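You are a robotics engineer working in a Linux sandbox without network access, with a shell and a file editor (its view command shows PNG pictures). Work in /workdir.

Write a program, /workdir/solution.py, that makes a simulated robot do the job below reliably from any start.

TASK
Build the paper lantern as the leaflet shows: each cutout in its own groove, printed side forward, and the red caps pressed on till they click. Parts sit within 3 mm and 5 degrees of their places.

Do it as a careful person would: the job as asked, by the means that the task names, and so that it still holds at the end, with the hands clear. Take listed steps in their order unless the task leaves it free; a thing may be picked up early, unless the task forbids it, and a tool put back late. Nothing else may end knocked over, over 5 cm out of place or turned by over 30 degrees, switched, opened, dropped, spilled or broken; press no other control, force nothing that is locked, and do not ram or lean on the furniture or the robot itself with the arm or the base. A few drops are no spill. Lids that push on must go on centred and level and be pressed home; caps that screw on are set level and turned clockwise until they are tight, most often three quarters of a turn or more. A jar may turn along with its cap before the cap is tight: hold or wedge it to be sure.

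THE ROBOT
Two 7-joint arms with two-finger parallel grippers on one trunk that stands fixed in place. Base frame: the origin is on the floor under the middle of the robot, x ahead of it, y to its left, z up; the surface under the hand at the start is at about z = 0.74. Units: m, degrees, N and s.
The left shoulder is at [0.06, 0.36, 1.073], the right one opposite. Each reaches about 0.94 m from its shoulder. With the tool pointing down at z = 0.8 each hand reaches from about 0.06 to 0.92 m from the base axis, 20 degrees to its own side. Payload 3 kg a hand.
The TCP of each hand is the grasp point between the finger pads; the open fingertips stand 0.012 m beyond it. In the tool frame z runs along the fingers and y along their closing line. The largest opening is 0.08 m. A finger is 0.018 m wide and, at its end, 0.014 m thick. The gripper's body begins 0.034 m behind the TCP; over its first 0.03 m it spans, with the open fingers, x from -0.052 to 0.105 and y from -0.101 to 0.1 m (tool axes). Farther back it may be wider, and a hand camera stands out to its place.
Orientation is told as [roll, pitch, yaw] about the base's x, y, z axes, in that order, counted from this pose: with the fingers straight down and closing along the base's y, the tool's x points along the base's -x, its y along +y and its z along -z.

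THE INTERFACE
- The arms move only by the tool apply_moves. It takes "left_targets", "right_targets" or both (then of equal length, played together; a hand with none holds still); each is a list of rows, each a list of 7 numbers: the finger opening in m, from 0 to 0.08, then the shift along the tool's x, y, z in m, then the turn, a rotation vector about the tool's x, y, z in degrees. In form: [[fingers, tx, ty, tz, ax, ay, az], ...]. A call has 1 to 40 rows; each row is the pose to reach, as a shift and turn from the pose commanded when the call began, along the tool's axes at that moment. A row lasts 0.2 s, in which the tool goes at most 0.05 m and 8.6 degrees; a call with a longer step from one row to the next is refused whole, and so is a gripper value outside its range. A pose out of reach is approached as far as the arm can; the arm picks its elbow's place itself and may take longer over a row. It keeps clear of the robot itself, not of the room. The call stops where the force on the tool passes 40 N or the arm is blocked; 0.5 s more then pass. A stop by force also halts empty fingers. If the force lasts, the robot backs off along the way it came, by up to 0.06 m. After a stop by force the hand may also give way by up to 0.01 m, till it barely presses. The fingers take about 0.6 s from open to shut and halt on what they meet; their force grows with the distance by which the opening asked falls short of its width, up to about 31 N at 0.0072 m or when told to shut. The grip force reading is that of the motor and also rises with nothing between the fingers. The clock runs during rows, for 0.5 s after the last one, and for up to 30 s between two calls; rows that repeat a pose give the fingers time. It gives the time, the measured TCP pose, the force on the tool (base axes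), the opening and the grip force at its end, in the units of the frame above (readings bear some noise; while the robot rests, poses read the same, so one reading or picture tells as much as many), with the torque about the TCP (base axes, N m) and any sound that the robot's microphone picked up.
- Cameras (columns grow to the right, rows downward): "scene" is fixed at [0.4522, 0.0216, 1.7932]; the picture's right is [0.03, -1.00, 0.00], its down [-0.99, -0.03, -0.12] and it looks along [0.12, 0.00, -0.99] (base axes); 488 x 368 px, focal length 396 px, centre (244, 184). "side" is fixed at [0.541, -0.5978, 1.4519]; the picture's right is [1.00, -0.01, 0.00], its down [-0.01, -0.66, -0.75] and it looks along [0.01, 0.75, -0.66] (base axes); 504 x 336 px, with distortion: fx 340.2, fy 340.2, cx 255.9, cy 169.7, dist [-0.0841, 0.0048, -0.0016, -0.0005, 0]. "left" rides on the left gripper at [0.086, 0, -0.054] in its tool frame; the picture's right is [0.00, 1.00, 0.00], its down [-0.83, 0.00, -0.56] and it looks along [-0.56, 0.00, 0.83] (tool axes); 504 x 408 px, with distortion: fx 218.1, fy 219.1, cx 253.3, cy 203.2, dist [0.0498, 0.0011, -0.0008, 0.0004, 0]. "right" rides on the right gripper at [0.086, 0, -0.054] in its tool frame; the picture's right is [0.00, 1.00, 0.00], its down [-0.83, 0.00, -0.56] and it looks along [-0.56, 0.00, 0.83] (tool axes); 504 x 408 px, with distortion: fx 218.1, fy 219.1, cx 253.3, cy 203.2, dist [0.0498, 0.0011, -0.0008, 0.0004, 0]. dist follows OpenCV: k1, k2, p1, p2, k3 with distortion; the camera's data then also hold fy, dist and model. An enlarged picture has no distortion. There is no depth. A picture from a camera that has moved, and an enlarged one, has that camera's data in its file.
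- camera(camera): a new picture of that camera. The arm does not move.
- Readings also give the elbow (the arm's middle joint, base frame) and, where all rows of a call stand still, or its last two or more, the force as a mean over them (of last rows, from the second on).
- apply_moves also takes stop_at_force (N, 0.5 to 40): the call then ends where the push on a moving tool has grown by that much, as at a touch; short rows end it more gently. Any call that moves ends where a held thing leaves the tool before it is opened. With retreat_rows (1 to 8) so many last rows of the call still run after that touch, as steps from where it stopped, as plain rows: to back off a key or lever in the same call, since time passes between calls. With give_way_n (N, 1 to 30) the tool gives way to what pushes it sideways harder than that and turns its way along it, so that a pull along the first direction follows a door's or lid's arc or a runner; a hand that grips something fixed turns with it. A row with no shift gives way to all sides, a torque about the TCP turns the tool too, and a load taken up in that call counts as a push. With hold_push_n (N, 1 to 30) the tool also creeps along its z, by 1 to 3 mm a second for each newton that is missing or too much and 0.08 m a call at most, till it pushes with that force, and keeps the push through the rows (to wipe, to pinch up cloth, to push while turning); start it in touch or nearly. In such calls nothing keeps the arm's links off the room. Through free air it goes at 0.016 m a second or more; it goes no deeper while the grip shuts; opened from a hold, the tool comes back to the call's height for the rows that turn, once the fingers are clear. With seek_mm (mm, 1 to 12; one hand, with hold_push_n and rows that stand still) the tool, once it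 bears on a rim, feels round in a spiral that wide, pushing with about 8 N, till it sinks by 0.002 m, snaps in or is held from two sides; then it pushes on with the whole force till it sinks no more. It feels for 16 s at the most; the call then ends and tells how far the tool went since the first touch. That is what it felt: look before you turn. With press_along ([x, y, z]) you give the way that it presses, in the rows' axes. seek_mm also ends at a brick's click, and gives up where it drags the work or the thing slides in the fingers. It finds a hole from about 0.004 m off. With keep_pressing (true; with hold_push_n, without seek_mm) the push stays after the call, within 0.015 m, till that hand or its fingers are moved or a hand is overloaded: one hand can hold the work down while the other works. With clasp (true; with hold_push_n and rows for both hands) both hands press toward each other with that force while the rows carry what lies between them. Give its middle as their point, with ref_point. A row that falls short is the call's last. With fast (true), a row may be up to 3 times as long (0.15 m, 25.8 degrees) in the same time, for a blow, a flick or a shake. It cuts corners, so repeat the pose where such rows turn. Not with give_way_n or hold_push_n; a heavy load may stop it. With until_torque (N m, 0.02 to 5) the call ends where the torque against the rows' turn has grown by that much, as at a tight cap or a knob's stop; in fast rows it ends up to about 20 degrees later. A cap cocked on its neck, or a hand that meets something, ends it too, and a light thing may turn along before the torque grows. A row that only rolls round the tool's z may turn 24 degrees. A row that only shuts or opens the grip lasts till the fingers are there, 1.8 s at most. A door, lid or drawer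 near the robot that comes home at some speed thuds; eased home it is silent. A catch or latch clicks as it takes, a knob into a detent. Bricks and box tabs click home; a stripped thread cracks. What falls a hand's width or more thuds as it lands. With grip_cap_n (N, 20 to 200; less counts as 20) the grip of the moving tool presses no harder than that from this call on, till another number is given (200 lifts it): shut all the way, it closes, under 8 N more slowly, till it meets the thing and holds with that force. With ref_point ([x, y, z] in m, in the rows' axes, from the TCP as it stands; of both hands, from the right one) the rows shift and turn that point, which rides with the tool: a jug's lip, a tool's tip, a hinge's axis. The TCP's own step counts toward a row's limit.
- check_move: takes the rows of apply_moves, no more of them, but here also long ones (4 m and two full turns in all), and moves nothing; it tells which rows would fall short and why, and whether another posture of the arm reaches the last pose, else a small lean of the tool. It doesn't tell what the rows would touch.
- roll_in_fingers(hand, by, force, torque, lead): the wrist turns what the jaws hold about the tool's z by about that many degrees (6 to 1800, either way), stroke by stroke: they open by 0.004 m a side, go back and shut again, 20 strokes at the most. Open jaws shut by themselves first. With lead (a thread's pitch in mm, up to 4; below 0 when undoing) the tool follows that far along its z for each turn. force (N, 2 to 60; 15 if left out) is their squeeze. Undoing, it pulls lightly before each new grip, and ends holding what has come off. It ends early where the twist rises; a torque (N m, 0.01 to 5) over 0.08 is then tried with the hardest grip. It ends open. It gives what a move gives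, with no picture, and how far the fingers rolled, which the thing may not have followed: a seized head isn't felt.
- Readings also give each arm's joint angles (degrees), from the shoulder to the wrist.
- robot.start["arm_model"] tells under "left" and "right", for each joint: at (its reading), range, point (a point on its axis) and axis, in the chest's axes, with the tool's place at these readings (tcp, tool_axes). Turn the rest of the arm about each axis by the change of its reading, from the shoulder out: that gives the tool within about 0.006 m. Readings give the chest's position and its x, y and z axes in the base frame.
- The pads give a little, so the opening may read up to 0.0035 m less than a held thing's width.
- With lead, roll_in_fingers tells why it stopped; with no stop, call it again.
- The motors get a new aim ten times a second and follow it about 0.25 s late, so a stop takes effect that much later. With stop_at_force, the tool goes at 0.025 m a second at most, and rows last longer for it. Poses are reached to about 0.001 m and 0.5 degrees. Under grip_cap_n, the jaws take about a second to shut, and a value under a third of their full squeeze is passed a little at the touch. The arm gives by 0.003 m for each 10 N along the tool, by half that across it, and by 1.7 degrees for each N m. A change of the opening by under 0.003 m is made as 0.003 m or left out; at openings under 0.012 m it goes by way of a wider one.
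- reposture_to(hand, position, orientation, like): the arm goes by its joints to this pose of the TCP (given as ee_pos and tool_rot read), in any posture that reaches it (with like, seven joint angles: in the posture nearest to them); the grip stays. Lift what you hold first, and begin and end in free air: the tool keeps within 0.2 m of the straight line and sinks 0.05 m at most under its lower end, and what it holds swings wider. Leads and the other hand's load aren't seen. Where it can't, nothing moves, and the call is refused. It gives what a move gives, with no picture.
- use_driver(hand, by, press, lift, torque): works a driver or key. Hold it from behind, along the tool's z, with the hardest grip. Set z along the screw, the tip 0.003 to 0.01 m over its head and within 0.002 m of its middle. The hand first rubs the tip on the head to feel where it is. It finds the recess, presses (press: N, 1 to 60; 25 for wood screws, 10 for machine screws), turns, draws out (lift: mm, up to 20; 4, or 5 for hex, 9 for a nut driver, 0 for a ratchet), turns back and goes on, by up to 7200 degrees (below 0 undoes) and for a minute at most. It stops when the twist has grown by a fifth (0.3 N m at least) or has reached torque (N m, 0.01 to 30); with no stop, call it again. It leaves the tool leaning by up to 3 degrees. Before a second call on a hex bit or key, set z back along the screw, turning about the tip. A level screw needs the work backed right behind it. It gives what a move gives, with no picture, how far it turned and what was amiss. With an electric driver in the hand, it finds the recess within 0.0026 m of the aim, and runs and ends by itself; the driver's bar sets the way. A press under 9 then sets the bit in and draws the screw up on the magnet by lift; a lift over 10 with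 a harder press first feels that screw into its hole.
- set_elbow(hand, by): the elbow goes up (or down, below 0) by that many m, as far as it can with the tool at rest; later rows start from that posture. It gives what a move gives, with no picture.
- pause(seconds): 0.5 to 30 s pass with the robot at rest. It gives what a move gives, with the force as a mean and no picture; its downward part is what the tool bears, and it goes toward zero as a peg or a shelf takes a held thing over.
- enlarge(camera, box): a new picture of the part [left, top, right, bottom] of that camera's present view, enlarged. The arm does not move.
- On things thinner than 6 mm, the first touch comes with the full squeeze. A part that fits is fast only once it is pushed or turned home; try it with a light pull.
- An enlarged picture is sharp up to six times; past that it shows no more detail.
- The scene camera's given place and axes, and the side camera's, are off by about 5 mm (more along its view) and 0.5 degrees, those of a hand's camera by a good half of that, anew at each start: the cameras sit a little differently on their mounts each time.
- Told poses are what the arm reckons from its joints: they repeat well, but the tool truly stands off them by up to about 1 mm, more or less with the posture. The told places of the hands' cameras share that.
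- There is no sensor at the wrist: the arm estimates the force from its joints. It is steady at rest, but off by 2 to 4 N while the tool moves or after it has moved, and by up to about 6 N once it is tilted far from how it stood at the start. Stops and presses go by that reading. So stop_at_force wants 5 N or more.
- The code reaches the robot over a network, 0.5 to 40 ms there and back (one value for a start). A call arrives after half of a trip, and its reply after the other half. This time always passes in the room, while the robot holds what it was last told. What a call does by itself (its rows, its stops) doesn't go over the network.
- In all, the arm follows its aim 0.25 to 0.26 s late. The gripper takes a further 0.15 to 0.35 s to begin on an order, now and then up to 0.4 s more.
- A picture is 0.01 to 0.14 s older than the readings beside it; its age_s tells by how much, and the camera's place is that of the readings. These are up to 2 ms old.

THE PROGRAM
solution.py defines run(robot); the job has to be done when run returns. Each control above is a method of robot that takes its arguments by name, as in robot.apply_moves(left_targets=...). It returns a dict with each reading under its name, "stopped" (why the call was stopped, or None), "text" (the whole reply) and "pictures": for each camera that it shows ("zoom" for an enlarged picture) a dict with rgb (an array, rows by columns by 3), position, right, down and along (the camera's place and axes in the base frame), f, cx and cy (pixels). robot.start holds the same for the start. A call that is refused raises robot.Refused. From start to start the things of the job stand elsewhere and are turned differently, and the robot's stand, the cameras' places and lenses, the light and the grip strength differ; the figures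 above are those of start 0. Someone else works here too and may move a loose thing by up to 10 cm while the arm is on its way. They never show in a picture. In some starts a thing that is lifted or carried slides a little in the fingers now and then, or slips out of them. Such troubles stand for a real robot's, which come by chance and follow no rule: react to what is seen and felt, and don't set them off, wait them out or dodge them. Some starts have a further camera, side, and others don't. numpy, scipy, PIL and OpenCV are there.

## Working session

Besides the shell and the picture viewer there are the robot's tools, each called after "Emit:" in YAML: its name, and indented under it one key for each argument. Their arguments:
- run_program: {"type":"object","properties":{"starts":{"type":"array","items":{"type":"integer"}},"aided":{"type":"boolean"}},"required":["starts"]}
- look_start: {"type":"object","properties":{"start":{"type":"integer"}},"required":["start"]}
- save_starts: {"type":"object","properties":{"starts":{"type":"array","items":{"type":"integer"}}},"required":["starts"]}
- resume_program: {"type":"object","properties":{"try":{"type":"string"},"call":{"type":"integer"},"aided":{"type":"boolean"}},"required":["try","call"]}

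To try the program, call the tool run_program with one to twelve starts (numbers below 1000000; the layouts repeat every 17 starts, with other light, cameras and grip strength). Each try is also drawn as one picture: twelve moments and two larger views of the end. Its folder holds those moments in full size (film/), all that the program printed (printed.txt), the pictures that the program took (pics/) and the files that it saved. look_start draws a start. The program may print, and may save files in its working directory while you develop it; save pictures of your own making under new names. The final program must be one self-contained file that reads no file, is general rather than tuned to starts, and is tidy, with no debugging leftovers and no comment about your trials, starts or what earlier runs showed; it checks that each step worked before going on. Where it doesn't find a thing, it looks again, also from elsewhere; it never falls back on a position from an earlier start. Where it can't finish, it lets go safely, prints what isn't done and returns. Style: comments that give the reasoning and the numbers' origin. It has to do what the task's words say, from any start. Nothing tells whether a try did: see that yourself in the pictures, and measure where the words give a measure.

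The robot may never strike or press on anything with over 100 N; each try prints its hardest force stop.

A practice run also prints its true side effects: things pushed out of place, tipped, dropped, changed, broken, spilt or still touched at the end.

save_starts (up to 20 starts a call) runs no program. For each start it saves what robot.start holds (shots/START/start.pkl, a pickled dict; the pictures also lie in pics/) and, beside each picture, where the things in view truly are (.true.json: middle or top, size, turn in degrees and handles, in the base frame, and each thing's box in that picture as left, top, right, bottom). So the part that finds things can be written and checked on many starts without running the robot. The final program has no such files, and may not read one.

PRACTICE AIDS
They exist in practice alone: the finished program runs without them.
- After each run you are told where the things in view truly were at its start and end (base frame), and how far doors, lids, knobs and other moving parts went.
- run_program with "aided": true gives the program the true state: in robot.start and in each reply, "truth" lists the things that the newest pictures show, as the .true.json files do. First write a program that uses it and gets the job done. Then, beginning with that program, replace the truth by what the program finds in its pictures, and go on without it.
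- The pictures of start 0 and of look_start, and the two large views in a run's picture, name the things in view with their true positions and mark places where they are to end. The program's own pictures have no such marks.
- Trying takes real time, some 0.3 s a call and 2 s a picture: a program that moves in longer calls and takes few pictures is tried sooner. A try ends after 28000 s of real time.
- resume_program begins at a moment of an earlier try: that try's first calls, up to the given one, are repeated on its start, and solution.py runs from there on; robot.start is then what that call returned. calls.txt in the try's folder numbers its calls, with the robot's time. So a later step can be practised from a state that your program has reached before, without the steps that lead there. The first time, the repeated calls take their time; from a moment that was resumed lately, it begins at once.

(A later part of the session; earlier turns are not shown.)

```bash
cd /workdir; python dev/sumry.py 026_start12 -v | awk '!($1>230 && $1<480)' | cut -c1-150; grep -B6 "met something" runs/026_start12/log.txt | cut -c1-200
```

```text
== 026_start12
 57 104.1   fit [55, 57] cap 0.99/114 at [443.2 -27.6 739.1] 0.0 tilt 1.0
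 61 110.1   fit [59, 61] cap 1.00/116 at [696.4 -189.7 748.1] -0.0 tilt 0.3
 69 124.7   fit [67, 69] tealight 1.00/187 at [539.2 -53.1 748.2] 0.4 tilt 0.1
 78 146.5  -> [701.3 213.9 932.4] F [2.0 0.9 -0.1] w 47.3 g 0 heard: thud
 79 148.0 DROPPED tealight row 6
 80 148.0    truth [('tealight', [0.62, -0.004, 0.767], -54.0, 0), ('tealight', [0.701, 0.212, 0.781], 63.0, 0)]
 88 160.2   hunt [83, 85, 88] tealight [697 209 772]143 [763 351 847]136 [769 360 831]133 cpu 7.9
 94 177.5   hunt [90, 92, 94] tealight [697 214 771]140 [706 238 743]20 [698 116 762]70 cpu 7.6
 94 177.5   fit [90, 92, 94] tealight 0.99/193 at [701.0 211.6 762.2] -5.7 tilt 0.1
 97 194.3 INSTALLED tealight
 97 194.3 plan tealight left grasp [-3.1 -2.6 16.9] lean 30 width 36.9 odd True tool tilt 30 cpu 8.6
106 222.4  -> [616.7 -6.0 929.2] F [1.3 -1.2 0.0] w 47.6 g 0 heard: thud
107 223.8 DROPPED tealight row 5
108 223.8    truth [('tealight', [0.62, -0.001, 0.767], -54.0, 0), ('tealight', [0.701, 0.212, 0.781], 63.0, 0)]
117 238.5   hunt [112, 114, 117] tealight [615 -2 756]140 [717 -1 789]141 [709 -25 815]88 cpu 7.3
123 255.4   hunt [119, 121, 123] tealight [616 -5 753]149 [669 -22 773]99 [701 128 781]0 cpu 7.6
123 255.4   fit [119, 121, 123] tealight 0.99/284 at [619.9 -1.5 748.4] 83.2 tilt 0.2
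123 255.4 plan tealight left grasp [-3.6 4.3 15.7] lean 45 width 36.9 odd True tool tilt 45 cpu 10.4
133 301.6 TROUBLE the fingers met something at the tealight
142 318.6   hunt [137, 139, 142] tealight [615 0 757]141 [687 -39 761]160 [721 1 795]148 cpu 6.8
148 335.1   hunt [144, 146, 148] tealight [615 -3 751]146 [652 -19 714]86 [590 23 712]116 cpu 8.2
148 335.1   fit [144, 146, 148] tealight 0.86/290 at [619.7 -1.6 748.0] 79.2 tilt 0.4
148 335.1 plan tealight left grasp [-4.9 -2.8 15.7] lean 45 width 36.9 odd True tool tilt 45 cpu 10.5
159 384.3 standing_place [447.3 194.6 756.7][-119.8 -84.2 -49.6] tool tilt 45 part tilt 0 cpu 0.5
164 393.5 TROUBLE the tealight had to be set down to be taken anew
172 405.9   hunt [168, 170, 172] tealight [457 201 753]110 [661 20 774]32 [666 -14 790]59 cpu 6.1
178 420.2   hunt [174, 176, 178] tealight [458 202 752]107 [478 227 706]150 [477 163 717]47 cpu 6.6
178 420.2   fit [174, 176, 178] tealight 0.99/283 at [449.9 200.7 740.2] 6.6 tilt 0.1
199 469.3 INSTALLED tealight
209 488.2 DROPPED roof row 6
210 488.2    truth [('roof frame', [0.613, 0.167, 0.897], -90.0, 0)]
217 496.8   hunt [213, 215, 217] roof [602 168 880]170 [743 165 907]156 [636 275 669]37 cpu 6.3
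223 511.6   hunt [219, 221, 223] roof [604 166 882]164 [717 166 948]155 [688 176 837]123 cpu 7.3
223 511.6   fit [219, 221, 223] roof 0.59/1223 at [610.9 165.7 888.7] -90.4 tilt 177.9
229 528.7   hunt [225, 227, 229] roof [787 134 932]137 [686 155 890]70 [815 40 951]168 cpu 6.5
229 528.7   fit [225, 227, 229] roof 0.39/903 at [787.9 134.0 954.4] 93.3 tilt 139.9
482 1253.2   hunt [458, 461, 464, 479, 482] roof [771 345 983]107 [769 239 964]151 [617 168 906]5 cpu 10.3
489 1274.9   hunt [485, 487, 489] roof [796 390 1010]115 [878 473 895]148 [863 450 1081]145 cpu 6.5
489 1274.9   fit [485, 487, 489] roof 0.28/1142 at [782.2 391.2 1018.3] -60.9 tilt 114.5
495 1290.6   hunt [491, 493, 495] roof [800 270 991]150 [890 449 868]140 [818 366 936]90 cpu 7.0
495 1290.6   fit [491, 493, 495] roof 0.35/1077 at [808.1 267.9 1003.1] 91.8 tilt 151.0
500 1307.4   hunt [458, 461, 464, 479, 482, 497, 500] roof [766 275 975]153 [784 372 938]154 [617 168 903]8 cpu 13.5
507 1330.2   hunt [503, 505, 507] roof [800 296 997]151 [877 459 895]162 [611 164 880]22 cpu 7.4
507 1330.2   fit [503, 505, 507] roof 0.37/1083 at [807.8 297.2 1010.4] 84.9 tilt 151.1
513 1347.0   hunt [509, 511, 513] roof [816 417 961]167 [852 502 918]174 [876 448 1051]136 cpu 7.3
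513 1347.0   fit [509, 511, 513] roof 0.30/1100 at [825.4 413.0 969.8] -88.2 tilt 168.4
515 1358.1 TROUBLE the roof can't be found
521 1366.0   hunt [517, 519, 521] roof [603 168 879]171 [744 167 907]155 [597 296 692]18 cpu 6.4
527 1380.6   hunt [523, 525, 527] roof [604 166 881]162 [724 165 938]139 [675 134 788]100 cpu 7.5
527 1380.6   fit [523, 525, 527] roof 0.52/1239 at [608.2 165.7 890.7] -89.9 tilt 174.9
533 1397.4   hunt [529, 531, 533] roof [781 136 942]138 [687 154 894]87 [818 46 948]163 cpu 7.5
533 1397.4   fit [529, 531, 533] roof 0.38/892 at [784.4 137.4 963.1] -90.6 tilt 138.1
542 1422.4   hunt [536, 539, 542] roof [731 200 989]140 [763 346 963]159 [787 -1 923]169 cpu 7.1
549 1440.5   hunt [545, 547, 549] roof [770 242 1006]142 [703 159 957]94 [795 228 1147]122 cpu 7.8
549 1440.5   fit [545, 547, 549] roof 0.38/998 at [777.1 240.7 1020.2] -88.9 tilt 141.4
555 1457.4   hunt [551, 553, 555] roof [797 393 966]121 [882 475 874]133 [853 403 1060]130 cpu 7.0
555 1457.4   fit [551, 553, 555] roof 0.29/1136 at [784.3 395.5 975.0] 96.3 tilt 120.5
560 1475.0   hunt [536, 539, 542, 557, 560] roof [772 346 981]107 [615 184 909]10 [735 203 988]113 cpu 11.5
567 1497.7   hunt [563, 565, 567] roof [799 391 1009]112 [869 432 905]102 [869 453 1072]142 cpu 6.8
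567 1497.7   fit [563, 565, 567] roof 0.28/1175 at [786.9 391.7 1012.1] -62.7 tilt 114.3
573 1513.7   hunt [569, 571, 573] roof [612 162 877]175 [736 136 949]59 [818 179 932]133 cpu 7.1
573 1513.7   fit [569, 571, 573] roof 0.86/1361 at [613.0 165.8 880.6] -89.9 tilt 0.2
594 1542.5 INSTALLED roof
603 1560.6 -> [614.1 87.9 927.1] F [-1.6 0.1 0.2] w 29.4 g 0 heard: thud
604 1561.5 DROPPED cap row 5
605 1561.5    truth [('pin cap', [0.469, -0.12, 0.749], -5.0, 90), ('pin cap', [0.696, -0.189, 0.758], -145.0, 0)]
613 1574.1   hunt [608, 610, 613] cap [769 18 791]131 [768 21 777]152 [629 91 824]1 cpu 7.9
623 1602.6   hunt [615, 619, 623] cap [776 -0 767]86 [773 -36 771]57 [779 -9 743]86 cpu 7.7
623 1602.6   fit [615, 619, 623] cap 0.45/31 at [774.4 0.6 757.0] -9.9 tilt 18.0
633 1635.3   hunt [625, 629, 633] cap [777 3 765]175 [776 15 774]171 [780 -14 745]83 cpu 7.7
633 1635.3   fit [625, 629, 633] cap 0.57/63 at [775.1 1.2 771.6] 53.1 tilt 102.4
641 1662.4   hunt [635, 638, 641] cap [449 -119 749]37 [622 96 851]89 [621 95 839]98 cpu 7.5
647 1679.5   hunt [643, 645, 647] cap [449 -119 749]86 [614 253 882]0 [614 87 882]0 cpu 7.0
647 1679.5   fit [643, 645, 647] cap 0.93/169 at [448.2 -128.8 749.7] 174.6 tilt 90.4
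669 1722.8 INSTALLED cap
669 1722.8 plan cap left grasp [1.3 7.6 12.1] lean 75 width 18 odd True tool tilt 16 cpu 10.3
678 1751.8 TROUBLE the fingers met something at the cap
688 1770.2   hunt [682, 685, 688] cap [449 -119 750]54 [443 -21 725]21 [432 -36 723]56 cpu 6.3
694 1786.0   hunt [690, 692, 694] cap [449 -119 750]50 [613 254 881]0 [444 -29 749]1 cpu 6.6
694 1786.0   fit [690, 692, 694] cap 0.93/169 at [448.3 -128.8 749.7] 174.1 tilt 90.6
694 1786.0 plan cap left grasp [-2.6 7.3 12.1] lean 75 width 18 odd True tool tilt 16 cpu 10.9
704 1828.0 standing_place [464.9 194.7 759.0][-137.0 -63.7 -56.8] tool tilt 45 part tilt 30 cpu 3.3
705 1834.1 -> [460.4 98.0 936.7] F [-0.3 -1.1 0.4] w 29.1 g 0 heard: thud
706 1835.2 DROPPED cap row 8
707 1835.2    truth [('pin cap', [0.478, 0.237, 0.749], 171.0, 90), ('pin cap', [0.613, 0.087, 0.883], -125.0, 0)]
716 1849.5   hunt [711, 713, 716] cap [477 235 750]87 [628 92 831]174 [632 95 800]103 cpu 6.8
723 1865.8   hunt [719, 721, 723] cap [478 236 749]85 [613 254 881]0 [450 -120 748]91 cpu 6.4
723 1865.8   fit [719, 721, 723] cap 0.91/164 at [479.6 245.5 749.6] -9.4 tilt 90.2
723 1865.8 TROUBLE neither hand can get hold of the cap
723 1865.8 TROUBLE the cap couldn't be built in
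723 1865.8 GAVE UP cap
725 1899.0 end cpu 860
129 296.8   fit [127, 129] tealight 0.98/192 moved [0.0 -0.1 0.0][-0.4 -0.0 -0.0] at [620.9 -2.5 747.4] 83.2 tilt 2.1
129 296.8 close_on 
130 297.7     apply l 1 [50.9 0.3 -0.8 15.9]  -> [600.5 -13.1 780.6] F [0.9 -1.2 -0.7] w 51.0 g 0 
131 299.6     apply l 3 [50.9 0.1 -0.1 25.0] {'stop_at_force': 8.0} -> [616.7 -3.5 764.6] F [-1.4 -1.6 0.2] w 51.0 g 0 stopped in row 3 (left hand): touch
132 300.3     apply l 1 [50.9 0.0 0.0 0.0]  -> [616.6 -3.7 764.6] F [-1.2 -1.5 0.3] w 51.0 g 0 
133 301.6     apply l 4 [50.9 -1.5 -0.4 -39.7]  -> [590.7 -18.5 791.0] F [0.2 -1.8 0.3] w 51.0 g 0 
133 301.6 TROUBLE the fingers met something at the tealight
--
674 1746.8   fit [672, 674] cap 1.00/151 moved [-0.0 -0.0 -0.0][0.2 0.1 -0.0] at [449.3 -130.4 748.7] 175.3 tilt 91.4
674 1746.8 close_on 
675 1747.7     apply l 1 [30.0 0.7 -0.0 15.1]  -> [452.9 -109.7 779.6] F [-1.9 -0.7 2.4] w 29.9 g 0 
676 1749.6     apply l 3 [30.0 -0.2 0.0 24.9] {'stop_at_force': 8.0} -> [450.4 -117.3 756.8] F [-1.9 0.6 3.0] w 29.9 g 0 stopped in row 3 (left hand): touch
677 1750.3     apply l 1 [30.0 0.0 0.0 0.0]  -> [450.5 -117.3 756.8] F [-2.0 0.7 3.1] w 29.9 g 0 
678 1751.8     apply l 4 [30.0 0.4 0.3 -39.6]  -> [454.1 -105.6 794.1] F [-2.4 0.0 0.0] w 29.9 g 0 
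678 1751.8 TROUBLE the fingers met something at the cap
```

```bash
cd /workdir; wc -l src/*; cat dev/build.py; cat dev/cfg.py; cat dev/slip.py; cat dev/hook.py; cat dev/keep.py
```

```text
    13 src/00_head.py
   222 src/10_geometry.py
   122 src/20_parts.py
   235 src/30_vision.py
    56 src/35_search.py
   243 src/40_arm.py
   123 src/45_kinds.py
   131 src/47_colour.py
   150 src/50_bench.py
   273 src/55_finder.py
   153 src/58_planner.py
   386 src/60_builder.py
  2107 total
"""build.py [extra files...]: concatenate src (and dev-only extras) into solution.py"""
import glob,sys
parts=[open(f).read() for f in sorted(glob.glob('/workdir/src/[0-9]*.py'))]+[open(f).read() for f in sys.argv[1:]]
text='\n'.join(parts)
compile(text,'solution.py','exec')
open('/workdir/solution.py','w').write(text)
print(len(text.splitlines()),'lines')
SEED = 0
STEPS = DROPS = ('tealight', 'roof', 'cap')
# ---- development only: let parts fall on their way, and see whether the program recovers ----
_SL = dict(due=None, rng=None)
_play3 = Hand.play
def _slip(self, poses, **o):
    if self.held and _SL['due'] is not None and not o and gap(self.T, poses[-1])[0] > 0.05:
        if _SL['due'] == 0:
            _SL['due'] = None
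            i = int(_SL['rng'].integers(max(1, len(poses) // 4), len(poses) + 1) if _SL['first'] else _SL['rng'].integers(2, max(3, len(poses) * 0.8)))
            poses = (poses + poses[-1:] * 3)[:i + 3]; back = inverse(self.T)
            rows = [[0.0 if j < len(poses) - 3 else self.held_width + 0.012, *map(float, (back @ T)[:3, 3]), *map(float, rotvec(back @ T))] for j, T in enumerate(poses)]
            self.robot.apply_moves(**{self.side + '_targets': rows})
            self.reply = self.robot.apply_moves(**{self.side + '_targets': [[0.0] * 7]})
            self.T = self.reading(); self.reply['text'] += ' left the tool'
            _log('DROPPED', self.held.name, 'row', i)
            _ST['alltruth'] = self.robot.camera(camera='scene').get('truth', []); t = [t for t in _ST['alltruth'] if self.held.name in t['name']]
            _log('   truth', [(t['name'], t['centre'], t['yaw'], t['tilt']) for t in t])
            self.check_load()
        _SL['due'] -= 1
    return _play3(self, poses, **o)
Hand.play = _slip
_install = Builder.install
def _inst(self, name, seats):
    if _SL['rng'] is None:
        s = self.bench.left.robot.start
        _SL['rng'] = np.random.default_rng(int(s['pictures']['left']['rgb'].sum()) + SEED)
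    if name not in STEPS: return
    _SL['due'] = int(_SL['rng'].random() < 0.8) if name in DROPS else None; _SL['first'] = _SL['due'] == 0
    try:
        _install(self, name, seats); _log('INSTALLED', name)
    except Trouble as t:
        _log('GAVE UP', name)
        for h in self.bench.hands:
            if h.held: self.withdraw(h)
Builder.install = _inst

# ---- development only: log, record and draw ----
import pickle as _pk, time as _tm, os as _os, traceback as _tb, sys as _sys
_LOG = open(_os.environ.get('HOOKLOG', 'log.txt'), 'w'); _REC = []; _VIEWS = []; _ST = {'t': 0.0, 'n': 0, 'truth': {}}
def _log(*a): print(f"{_ST['n']:3d} {_ST['t']:5.1f}", *a, file=_LOG, flush=True)
def _v(x, n=1): return '[' + ' '.join(f'{v:.{n}f}' for v in np.ravel(x)) + ']'
def _p6(T): return _v(T[:3, 3] * 1000) + _v(rotvec(T))
class _Spy:
    def __init__(s, robot): s.r = robot; s.start = robot.start; s.Refused = robot.Refused; _REC.append(('start', None, s.pack(robot.start)))
    def pack(s, o):
        o = dict(o)
        if 'pictures' in o: o['pictures'] = {k: {**p, 'rgb': cv2.imencode('.png', np.ascontiguousarray(p['rgb']))[1]} for k, p in o['pictures'].items()}
        return o
    def __getattr__(s, name):
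        def call(**kw):
            o = getattr(s.r, name)(**kw); _ST['n'] += 1; _ST['t'] = o.get('time_s', _ST['t'])
            if not _os.environ.get('HOOKLOG'): _REC.append((name, kw, s.pack(o)))
            if name not in ('enlarge', 'camera'):
                side = 'left' if 'left_targets' in kw or kw.get('hand') == 'left' else 'right'
                extra = {k: v for k, v in kw.items() if 'targets' not in k}
                words = [l for l in o['text'].splitlines() if not l.startswith(('left_', 'right_', 'chest', 'time_s')) and 'joints allow' not in l]
                rows = kw.get(side + '_targets', [[0] * 7])
                _log('   ', name[:5], side[0], len(rows), _v(np.array(rows[-1][:4]) * 1000), extra or '', '->', _v(np.array(o[side + '_ee_pos']) * 1000), 'F', _v(o[side + '_force']), 'w %.1f g %.0f' % (o[side + '_width'] * 1000, o[side + '_grasp_force']), ' | '.join(words).split(';')[0].replace('the force on the tool changed by as much as was asked', 'touch')[:200])
            return o
        return call
_View_init = View.__init__
def _vi(self, *a, **k):
    _View_init(self, *a, **k); self.number = _ST['n']
View.__init__ = _vi
_fit = fit
def fit(views, bodies, others=(), reaches=(4, 2, 1, 0.5), also_free=()):
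    before = [b.T for b in bodies]
    O = _fit(views, bodies, others, reaches, also_free)
    for b, T in zip(bodies, before):
        _log('  fit', [v.number for v in views], b.name, '%.2f/%d' % (b.support, b.seen), 'moved', _p6(inverse(T) @ b.T), 'at', _v(b.T[:3, 3] * 1000), '%.1f tilt %.1f' % (heading(b.T), angle_between(b.T[:3, 2], -UP if b.hand else UP)))
    if _os.environ.get('HOOKDRAW'):
        for v in views:
            im = getattr(v, 'drawn', {}); v.drawn = im
            for b in bodies: im[b.name] = [(o.in_picture()[0], (np.abs(o.residuals()[0]) < 2.5 * o.residuals()[1]) & (o.quality > .15)) for o in O if o.view is v and o.body is b]
            pic = cv2.resize(np.ascontiguousarray(v.rgb), None, fx=2, fy=2, interpolation=cv2.INTER_CUBIC)
            for lst in im.values():
                for px, ok in lst:
                    for p, k in zip(px, ok): cv2.circle(pic, tuple(int(c) for c in ((p + .5) * 2 - .5) * 16), 20, (0, 255, 0) if k else (255, 0, 255), -1, cv2.LINE_AA, 4)
            cv2.imwrite('%s/%03d.jpg' % (_os.environ['HOOKDRAW'], v.number), pic[..., ::-1])
    return O
def _wrap(cls, name, show=None):
    f = getattr(cls, name)
    def g(self, *a, **k):
        if not show: _log(name, *[getattr(x, 'name', getattr(x, 'side', x if isinstance(x, str) else '')) for x in a])
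        t = _tm.process_time(); r = f(self, *a, **k)
        if show: _log(name, show(self, r, *a), 'cpu %.1f' % (_tm.process_time() - t))
        return r
    setattr(cls, name, g)
_wrap(Planner, 'plan', lambda s, p, *a: f"{p.part.name} {p.hand.side} grasp {_v(p.grasp[:3, 3] * 1000)} lean {angle_between(p.grasp[:3, 2], -UP):.0f} width {p.width} odd {p.odd} tool tilt {angle_between((p.part.T @ p.grasp)[:3, 2], -UP):.0f}")
_wrap(Planner, 'way_out', lambda s, r, *a: _v(r, 2))
_wrap(Planner, 'standing_place', lambda s, r, h: r is not None and f"{_p6(r)} tool tilt {angle_between(r[:3, 2], -UP):.0f} part tilt {angle_between((r @ h.held.T)[:3, 2], UP):.0f}")
_hunt = hunt
def hunt(views, part, *a):
    t = _tm.process_time(); r = _hunt(views, part, *a)
    _log('  hunt', [v.number for v in views], part.name, *[_v(apply(T, part.shape.bounds).mean(0) * 1000, 0) + '%.0f' % angle_between(T[:3, 2], UP) for T in r], 'cpu %.1f' % (_tm.process_time() - t))
    return r
_wrap(Finder, 'calibrate', lambda s, r: ' '.join(_p6(inverse(MOUNT) @ h.mount.T) + _v(h.base[:3, 3] * 1000) for h in s.bench.hands))
for _c, _n in ((Builder, 'take'), (Builder, 'set_in'), (Builder, 'show_card'), (Builder, 'press'), (Finder, 'survey'), (Finder, 'examine'), (Builder, 'find_again'), (Builder, 'hand_over'), (Builder, 'stand_up'), (Builder, 'close_on')):
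    _wrap(_c, _n)
_Trouble_init = Trouble.__init__
def _ti(self, *a):
    _log('TROUBLE', a[0]); _Trouble_init(self, *a)
Trouble.__init__ = _ti
_run = run
def run(robot):
    try:
        _run(_Spy(robot))
    except BaseException:
        _log(_tb.format_exc()); raise
    finally:
        _log('end cpu %.0f' % _tm.process_time())
        if not _os.environ.get('HOOKLOG'): _pk.dump(_REC, open('rec.pkl', 'wb'))
_play = Hand.play
def _pl(self, poses, **o):
    r = _play(self, poses, **o)
    b = _ST.get('b')
    if self.held and b and _ST.get('seat') is not None:
        A = inverse(b.frame.T @ _ST['seat']) @ self.reading() @ self.held.T; A = pose(rotation=_ST['seat'][:3, :3]) @ A @ pose(rotation=_ST['seat'][:3, :3].T)
        if np.linalg.norm(A[:2, 3]) < .01: _log('      off seat', _p6(A))
    return r
Hand.play = _pl
_above = Builder.above
def _ab(self, hand, seat, *a):
    _ST['b'], _ST['seat'] = self.bench, seat; return _above(self, hand, seat, *a)
Builder.above = _ab
_wrap(Builder, 'seated', lambda s, r, p: f"{p.name} {r}")
# ---- development only: keep the arguments of every hunt, with the true pose, for offline work ----
def _light(b):
    sh = next((k for k in ('CARD', 'TEALIGHT', 'CAP', 'ROOF', 'FRAME', 'MAT') if globals()[k] is b.shape), None)
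    sh = sh or next(('STANDS[%d]' % n for n in STANDS if STANDS[n] is b.shape), None) or [(s.loops / MM, s.drawn) for s in b.shape.solids]
    return dict(shape=sh, T=b.T, name=b.name, colour=b.colour, hand=bool(b.hand))
_KEPT = []
_hunt2 = hunt
def hunt(views, part, bodies, *a):
    truth = [t for t in _ST.get('alltruth', []) if part.name in t['name']]
    _KEPT.append(dict(n=_ST['n'], part=_light(part), bodies=[_light(b) for b in bodies], args=a, truth=truth, views=[
        dict(png=cv2.imencode('.png', np.ascontiguousarray(v.rgb))[1], f=v.f, centre=v.centre, carrier=v.carrier.T, mount=v.mount.T,
             blockers=[_light(b) for b in v.blockers], number=v.number) for v in views]))
    _pk.dump(_KEPT, open(_os.environ.get('HUNTS', 'hunts.pkl'), 'wb'))
    return _hunt2(views, part, bodies, *a)
```

```bash
cd /workdir; cat src/00_head.py src/10_geometry.py src/20_parts.py
```

```text
import collections
import contextlib
import dataclasses
import functools
import itertools

import cv2
import numpy as np
from scipy import fft, ndimage
from scipy.optimize import linear_sum_assignment
from scipy.spatial.transform import Rotation


# ----------------------------------------------------------------------------------------------
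# Poses: 4 x 4 matrices, metres and degrees
# ----------------------------------------------------------------------------------------------

MM = 0.001
UP = np.array([0.0, 0.0, 1.0])
FINGERS_DOWN = np.diag([-1.0, 1.0, -1.0])    # the tool's axes at roll = pitch = yaw = 0


def pose(position=(0, 0, 0), rotation=None):
    T = np.eye(4)
    T[:3, 3] = position
    if rotation is not None:
        T[:3, :3] = rotation
    return T


def turn(rotvec):
    """Rotation matrix of a rotation vector in degrees."""
    return cv2.Rodrigues(np.radians(np.asarray(rotvec, float)))[0]


def turns_about(rotations, pivots):
    """Poses that make these rotations about these points."""
    poses = np.tile(np.eye(4), (len(rotations), 1, 1))
    poses[:, :3, :3], poses[:, :3, 3] = rotations.as_matrix(), pivots - rotations.apply(pivots)
    return poses


def rotvec(R):
    return Rotation.from_matrix(R[:3, :3]).as_rotvec(degrees=True)


def inverse(T):
    return pose(-T[:3, :3].T @ T[:3, 3], T[:3, :3].T)


def apply(T, points):
    return np.asarray(points) @ T[:3, :3].T + T[:3, 3]


def shifted(T, shift):
    """T moved along the base's axes."""
    return pose(T[:3, 3] + shift, T[:3, :3])


def backed(T, distance):
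    """The tool's pose drawn back along its fingers."""
    return T @ pose((0, 0, -distance))


def upright(x, y, z, yaw=0.0):
    return pose((x, y, z), turn((0, 0, yaw)))


def heading(T):
    """Direction of a pose's x axis, seen from above."""
    return np.degrees(np.arctan2(T[1, 0], T[0, 0]))


def angle_between(a, b):
    return np.degrees(np.arctan2(np.linalg.norm(np.cross(a, b)), np.dot(a, b)))


def gap(A, B):
    """Distance and angle between two poses."""
    return np.linalg.norm(A[:3, 3] - B[:3, 3]), np.linalg.norm(rotvec(A[:3, :3].T @ B[:3, :3]))


def unit(v):
    v = np.asarray(v, float)
    return v / np.maximum(np.linalg.norm(v, axis=-1, keepdims=True), 1e-12)


def wrap(angle):
    return (angle + 180.0) % 360.0 - 180.0


def evenly(points, spacing):
    """One of the points from each cube of this size."""
    return points[np.unique(np.round(points / spacing), axis=0, return_index=True)[1]]


def swing(a, b):
    """The smallest rotation that takes direction a to direction b."""
    return turn(unit(np.cross(a, b)) * angle_between(a, b))


# ----------------------------------------------------------------------------------------------
# Shapes: unions of convex solids. They give the edges to look for, what hides what, and clearance
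# ----------------------------------------------------------------------------------------------

class Solid:
    """A convex solid, lofted through loops of equally many corners (mm)."""

    def __init__(self, loops, drawn=True):
        V = np.asarray(loops, float) * MM
        rings, n = V.shape[:2]
        self.loops, self.corners, self.drawn = V, V.reshape(-1, 3), drawn
        middle = self.corners.mean(0)
        nxt = np.roll(V, -1, axis=1)
        sides = np.cross(nxt[1:] - V[:-1], V[1:] - nxt[:-1]).reshape(-1, 3)
        ends = [np.cross(loop, np.roll(loop, -1, axis=0)).sum(0) for loop in (V[0], V[-1])]
        self.normals = unit(np.vstack([sides] + ends))
        on_face = np.vstack([V[:-1].reshape(-1, 3), V[0, 0], V[-1, 0]])
        self.normals *= np.sign(np.sum(self.normals * (on_face - middle), 1))[:, None]
        self.offsets = np.sum(self.normals * on_face, 1)
        self.middle, self.radius = middle, np.linalg.norm(self.corners - middle, axis=1).max()
        # Each edge: its two corners and the two faces that meet in it.
        bottom, top = (rings - 1) * n, (rings - 1) * n + 1
        edges = []
        for r in range(rings):
            for i in range(n):
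                edges.append((r * n + i, r * n + (i + 1) % n,
                              (r - 1) * n + i if r else bottom, r * n + i if r < rings - 1 else top))
                if r < rings - 1:
                    edges.append((r * n + i, (r + 1) * n + i, r * n + (i - 1) % n, r * n + i))
        self.edges = np.array(edges)

    def outside(self, points):
        """How far outside each point lies (a lower bound; negative inside)."""
        return (points @ self.normals.T - self.offsets).max(-1)

    def skin(self, spacing):
        """Points all over the surface, at most so far apart."""
        V = self.loops
        hubs = [np.tile(loop.mean(0), (len(loop), 1)) for loop in (V[0], V[-1])]
        points = []
        for low, high in zip([hubs[0], *V], [*V, hubs[1]]):
            for t in np.linspace(0, 1, int(np.linalg.norm(high - low, axis=1).max() / spacing) + 2):
                loop = low + t * (high - low)
                for a, b in zip(loop, np.roll(loop, -1, axis=0)):
                    points.append(np.linspace(a, b, int(np.linalg.norm(b - a) / spacing) + 1, endpoint=False))
        return np.vstack(points)

    def entry(self, eye, points, grow):
        """After which part of the way from the eye to each point the solid, grown by so much, begins; 1 if never."""
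        rays = points - eye
        t = np.clip((rays @ (self.middle - eye)) / np.sum(rays * rays, 1), 0, 1)
        near = np.linalg.norm(eye + t[:, None] * rays - self.middle, axis=1) < self.radius + 2 * abs(grow)
        room = self.offsets + grow - self.normals @ eye
        speed = rays[near] @ self.normals.T
        speed[np.abs(speed) < 1e-12] = 1e-12
        t = room / speed
        enter = np.where(speed < 0, t, 0).max(1)
        leave = np.where(speed > 0, t, 1).min(1)
        way = np.ones(len(points))
        way[near] = np.where(enter < leave, enter, 1)
        return way


def rectangle(x0, x1, y0, y1, z):
    return [(x0, y0, z), (x1, y0, z), (x1, y1, z), (x0, y1, z)]


def box(x0, x1, y0, y1, z0, z1, drawn=True):
    return Solid([rectangle(x0, x1, y0, y1, z0), rectangle(x0, x1, y0, y1, z1)], drawn)


def lathe(profile, x=0.0, y=0.0, sides=32, drawn=True):
    """A solid of revolution about an upright axis; the profile lists (radius, height)."""
    a = np.arange(sides) * 2 * np.pi / sides
    return Solid([np.c_[x + r * np.cos(a), y + r * np.sin(a), np.full(sides, z)] for r, z in profile], drawn)


def circle(x, y, z, radius):
    """A level circle as a list of chords."""
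    a = np.arange(33) * 2 * np.pi / 32
    points = np.c_[x + radius * np.cos(a), y + radius * np.sin(a), np.full(33, z)]
    return list(zip(points[:-1], points[1:]))


class Shape:
    """Solids, plus further lines (pairs of points, mm) such as the rims of holes. One that
    isn't `creased` has rounded edges, and only its silhouette shows sharply."""

    def __init__(self, solids=(), lines=(), creased=True):
        self.solids, self.lines, self.creased = list(solids), np.reshape(lines, (-1, 2, 3)), creased
        parts = [(s.corners[s.edges[:, 0]], s.corners[s.edges[:, 1]],
                  s.normals[s.edges[:, 2]], s.normals[s.edges[:, 3]]) for s in solids if s.drawn]
        ends = self.lines * MM
        # Two opposite faces make a line a silhouette from wherever it is seen.
        parts.append((ends[:, 0], ends[:, 1], np.tile(UP, (len(ends), 1)), np.tile(-UP, (len(ends), 1))))
        self.a, self.b, self.n1, self.n2 = (np.vstack(p) for p in zip(*parts))
        self.sharp = creased & (np.sum(self.n1 * self.n2, 1) < np.cos(np.radians(40)))
        corners = np.vstack([s.corners for s in solids] + [self.a, self.b])
        self.bounds = np.array(list(itertools.product(*zip(corners.min(0), corners.max(0)))))

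    def skin(self):
        return np.vstack([s.skin(4 * MM) for s in self.solids])

    def outside(self, points):
        return np.min([s.outside(points) for s in self.solids], 0)

    def entry(self, eye, points, grow):
        return functools.reduce(np.minimum, (s.entry(eye, points, grow) for s in self.solids), np.ones(len(points)))

    def hides(self, eye, points, grow):
        return self.entry(eye, points, grow) < 1

    def outline(self, eye, spacing):
        """Points on the creases and silhouettes that show from the eye: (points, edge numbers)."""
        front1 = np.sum(self.n1 * (eye - self.a), 1) > 0
        front2 = np.sum(self.n2 * (eye - self.a), 1) > 0
        shown = np.flatnonzero((front1 != front2) | (front1 & self.sharp))
        a, b = self.a[shown], self.b[shown]
        seen_length = np.linalg.norm(np.cross(unit(a - eye), unit(b - eye)), axis=1)
        counts = np.clip(np.round(seen_length / spacing), 1, 80).astype(int)
        edge = np.repeat(shown, counts)
        along = np.concatenate([(np.arange(c) + 0.5) / c for c in counts])
        points = self.a[edge] + along[:, None] * (self.b[edge] - self.a[edge])
        # An edge that touches a neighbouring solid is a seam or a shadowed corner, no clean edge.
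        touching = sum((s.outside(points) < 0.05 * MM for s in self.solids), np.zeros(len(points))) > 1
        keep = ~touching & ~self.hides(eye, points, -0.1 * MM)
        return points[keep], edge[keep]


def joined(pieces):
    """One shape made of several, each given as (shape, pose)."""
    return Shape([Solid(apply(T, s.loops) / MM, s.drawn) for shape, T in pieces for s in shape.solids],
                 np.vstack([apply(T, shape.lines * MM) / MM for shape, T in pieces]), pieces[0][0].creased)


# ----------------------------------------------------------------------------------------------
# The kit and the hand. All sizes (mm) were measured in enlarged pictures taken from several sides
# ----------------------------------------------------------------------------------------------

TABLE = 0.74           # m, as the robot's description gives it
MAT_HEIGHT = 8.0

# The frame's axes: origin under the middle between the pins, x along the cards, y to the back.
FLOOR, RING_TOP, WALL_TOP, PIN_TOP = 14.0, 20.0, 118.9, 134.0
PIN_X, RING_X, RING_Y, GROOVE_PITCH = 83.0, 42.0, 88.0, 15.0
# A card's axes: origin in the middle of its lower edge, x along it, y to its unprinted back.
CARD_HEIGHT, CARD_HALF = 104.0, 75.0
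STAND_FLOOR, STAND_TOP, SLOT_PITCH = 6.0, 31.7, 40.0
ROOF_PLATE = 7.0

# The leaflet's steps 3 to 9, which fill the grooves from the back to the front.
CARD_ORDER = ("diffuser", "star", "mountain", "forest", "village", "fir", "gate")

# The cutouts' windows as (x, z), seen from the printed side. The diffuser has none.
BAR_SIDE, BAR_TOP = 9, 14
WINDOWS = {
    "star": [(-66, 90), (-66, 14), (66, 14), (66, 90), (46, 90), (50, 81), (48, 74), (40, 74), (38, 81), (42, 90),
             (-6, 90), (-6, 81), (1, 79), (-2, 68), (-14, 68), (-17, 79), (-10, 81), (-10, 90)],
    "mountain": [(-66, 90), (-66, 51), (-32, 72), (-3, 51), (24, 68), (66, 48), (66, 90)],
    "forest": [(-66, 90), (-66, 42), (-19, 38), (-12, 64), (-5, 37), (18, 38), (25, 63), (32, 39), (48, 42),
               (56, 72), (64, 43), (66, 43), (66, 90)],
    "village": [(-66, 90), (-66, 23), (-3, 27), (-3, 43), (8, 55), (19, 43), (19, 28), (34, 29), (34, 53), (42, 61),
                (50, 53), (50, 29), (66, 29), (66, 90)],
    "fir": [(-66, 90), (-66, 24), (-61, 24), (-46, 75), (-31, 21), (-22, 49), (-13, 18), (37, 15), (66, 19), (66, 90)],
    "gate": [(-37, 90), (-56, 82), (-66, 66), (-66, 13), (27, 13), (27, 22), (66, 22), (66, 66), (56, 82), (37, 90)],
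}


def in_window(name, x, z):
    """How far (mm) a point of a card's plane lies inside its window; below 0 if it doesn't."""
    if name not in WINDOWS:
        return -np.inf
    return cv2.pointPolygonTest(np.array(WINDOWS[name], np.float32), (float(x), float(z)), True)


def rib(x0, x1, y0, y1, z0, z1, bevels, depth):
    """A post whose top is bevelled toward -y and +y, to lead a card in."""
    return Solid([rectangle(x0, x1, y0, y1, z0), rectangle(x0, x1, y0, y1, z1 - depth),
                  rectangle(x0, x1, y0 + bevels[0], y1 - bevels[1], z1)])


def frame_shape(ribs):
    solids, lines = [box(-92.7, 92.7, -56.9, 114.6, 0, FLOOR - 0.4)], []    # less its bevels
    for s in (-1, 1):
        solids.append(box(s * 75.9, s * 89.7, -54.9, 54.9, FLOOR - 0.4, WALL_TOP))
        solids.append(lathe([(3, WALL_TOP), (3, 131.3), (1.8, PIN_TOP)], s * PIN_X, sides=16))
        lines += circle(s * RING_X, RING_Y, RING_TOP, 19.4) + circle(s * RING_X, RING_Y, RING_TOP, 22.55)
        for k in range(ribs):    # eight ribs leave seven grooves, 3.2 wide and 7.1 at the mouth
            y = (k - 3.5) * GROOVE_PITCH
            solids.append(rib(s * 70, s * 75.9, max(y - 5.9, -54.9), min(y + 5.9, 54.9), FLOOR - 0.4, WALL_TOP,
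                              (1.95 * (k > 0), 1.95 * (k < 7)), 3.2))
    solids += [lathe([(22.5, FLOOR), (22.5, RING_TOP - 0.2)], s * RING_X, RING_Y, 12, False) for s in (-1, 1)]
    return Shape(solids, lines)


def roof_shape():
    solids = [box(s * 72.1, s * 93, -56.9, 56.9, 0, ROOF_PLATE) for s in (-1, 1)]
    solids += [box(-72.1, 72.1, s * 49.1, s * 56.9, 0, ROOF_PLATE) for s in (-1, 1)]
    solids += [box(-14.9, 14.9, -49.1, 49.1, 0, ROOF_PLATE), lathe([(13, ROOF_PLATE), (13, 28.3), (12.6, 30)])]
    return Shape(solids, circle(-PIN_X, 0, ROOF_PLATE, 3.8) + circle(PIN_X, 0, ROOF_PLATE, 3.8))


def slot_places(count):
    """Where a stand holds its cards, in its own axes (which are a card's)."""
    return [pose((0, (k - (count - 1) / 2) * SLOT_PITCH * MM, STAND_FLOOR * MM)) for k in range(count)]


def stand_shape(count):
    """A plate with two rows of posts. The slots are 3.1 wide, and 5.8 at the mouth."""
    end = count * SLOT_PITCH / 2 - 4
    cuts = [-end] + [T[1, 3] / MM + d for T in slot_places(count) for d in (-1.55, 1.55)] + [end]
    posts = [rib(s * 47.9, s * 59.8, a, b, STAND_FLOOR, STAND_TOP, (1.35 * (a > -end), 1.35 * (b < end)), 2.7)
             for s in (-1, 1) for a, b in zip(cuts[::2], cuts[1::2])]
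    return Shape([box(-59.8, 59.8, -end, end, 0, STAND_FLOOR)] + posts)


FRAME = frame_shape(8)
ROOF = roof_shape()
ROOFED_FRAME = joined([(frame_shape(0), np.eye(4)), (ROOF, pose((0, 0, WALL_TOP * MM)))])    # the ribs lie in shadow
STANDS = {count: stand_shape(count) for count in (3, 4)}
CARD = Shape([box(-CARD_HALF, CARD_HALF, -1.03, 1.03, 0, CARD_HEIGHT)])
TEALIGHT = Shape([lathe([(17.4, 0), (18.46, 1.1), (18.46, 19.7), (17.6, 20.5)]),
                  lathe([(2.6, 20.5), (4.4, 26.4), (3.15, 33.4), (0.7, 39.1)], sides=16)], creased=False)
CAP = Shape([lathe([(9, 0), (9, 14.1), (8, 16.3), (6.8, 18.3), (4.7, 19.5), (2, 20)], sides=24)])
MAT = Shape([box(-390, 390, -160, 160, 0, MAT_HEIGHT)])

FINGERTIP = 12.0    # beyond the TCP


@functools.lru_cache(maxsize=None)
def gripper_shape(half):
    """Fingers (opened by `half` each) and palm: what the hand's own camera sees of it."""
    solids = [Solid([rectangle(-21, 21, -96, 96, -34), rectangle(-25, 25, -105, 105, -45),
                     rectangle(-27, 27, -105, 105, -126)], False)]
    for s in (-1, 1):
        def across(x, y0, y1, z):
            return rectangle(-x, x, s * (half + y0), s * (half + y1), z)
        solids += [Solid([across(9, 0, 14, FINGERTIP), across(9, 0, 14, -5.3)], False),
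                   Solid([across(9, 7.5, 15.3, -5.3), across(10.5, 17.5, 26.5, -24)], False),
                   Solid([across(10.5, 10.5, 26.5, -23), across(10.5, 10.5, 26.5, -34)], False)]
    return Shape(solids)


# The rest of the hand: the box at its back, the camera with its stalk, and the flange.
HAND_REST = Shape([box(-54, -28, -17, 17, -83, -43), box(74, 114, -15, 15, -84, -46), box(20, 80, -6, 6, -98, -66),
                   lathe([(46, -110), (46, -90)], sides=12), lathe([(92, -160), (92, -108)], sides=12)])


def finger_marks(half):
    """Clean edges of the pads and fingers, which show where the camera truly sits on the hand."""
    marks = [((8.9, 9.09, -3), (8.9, 9.09, 8)), ((8.9, 13.99, -3), (8.9, 13.99, 8)),
             ((7.5, 3, 10.82), (7.5, 11, 10.82)), ((-8.9, 2.5, -5.23), (-8.9, 6, -5.23)),
             ((-7, 7.81, -5.36), (7, 7.81, -5.36)), ((8.9, 2.5, -5.36), (8.9, 6, -5.36)),
             ((9, 16.14, -7), (10, 22.45, -18))]
    return Shape(lines=np.vstack([(np.array(marks) + (0, half, 0)) * (1, s, 1) for s in (-1, 1)]))
```

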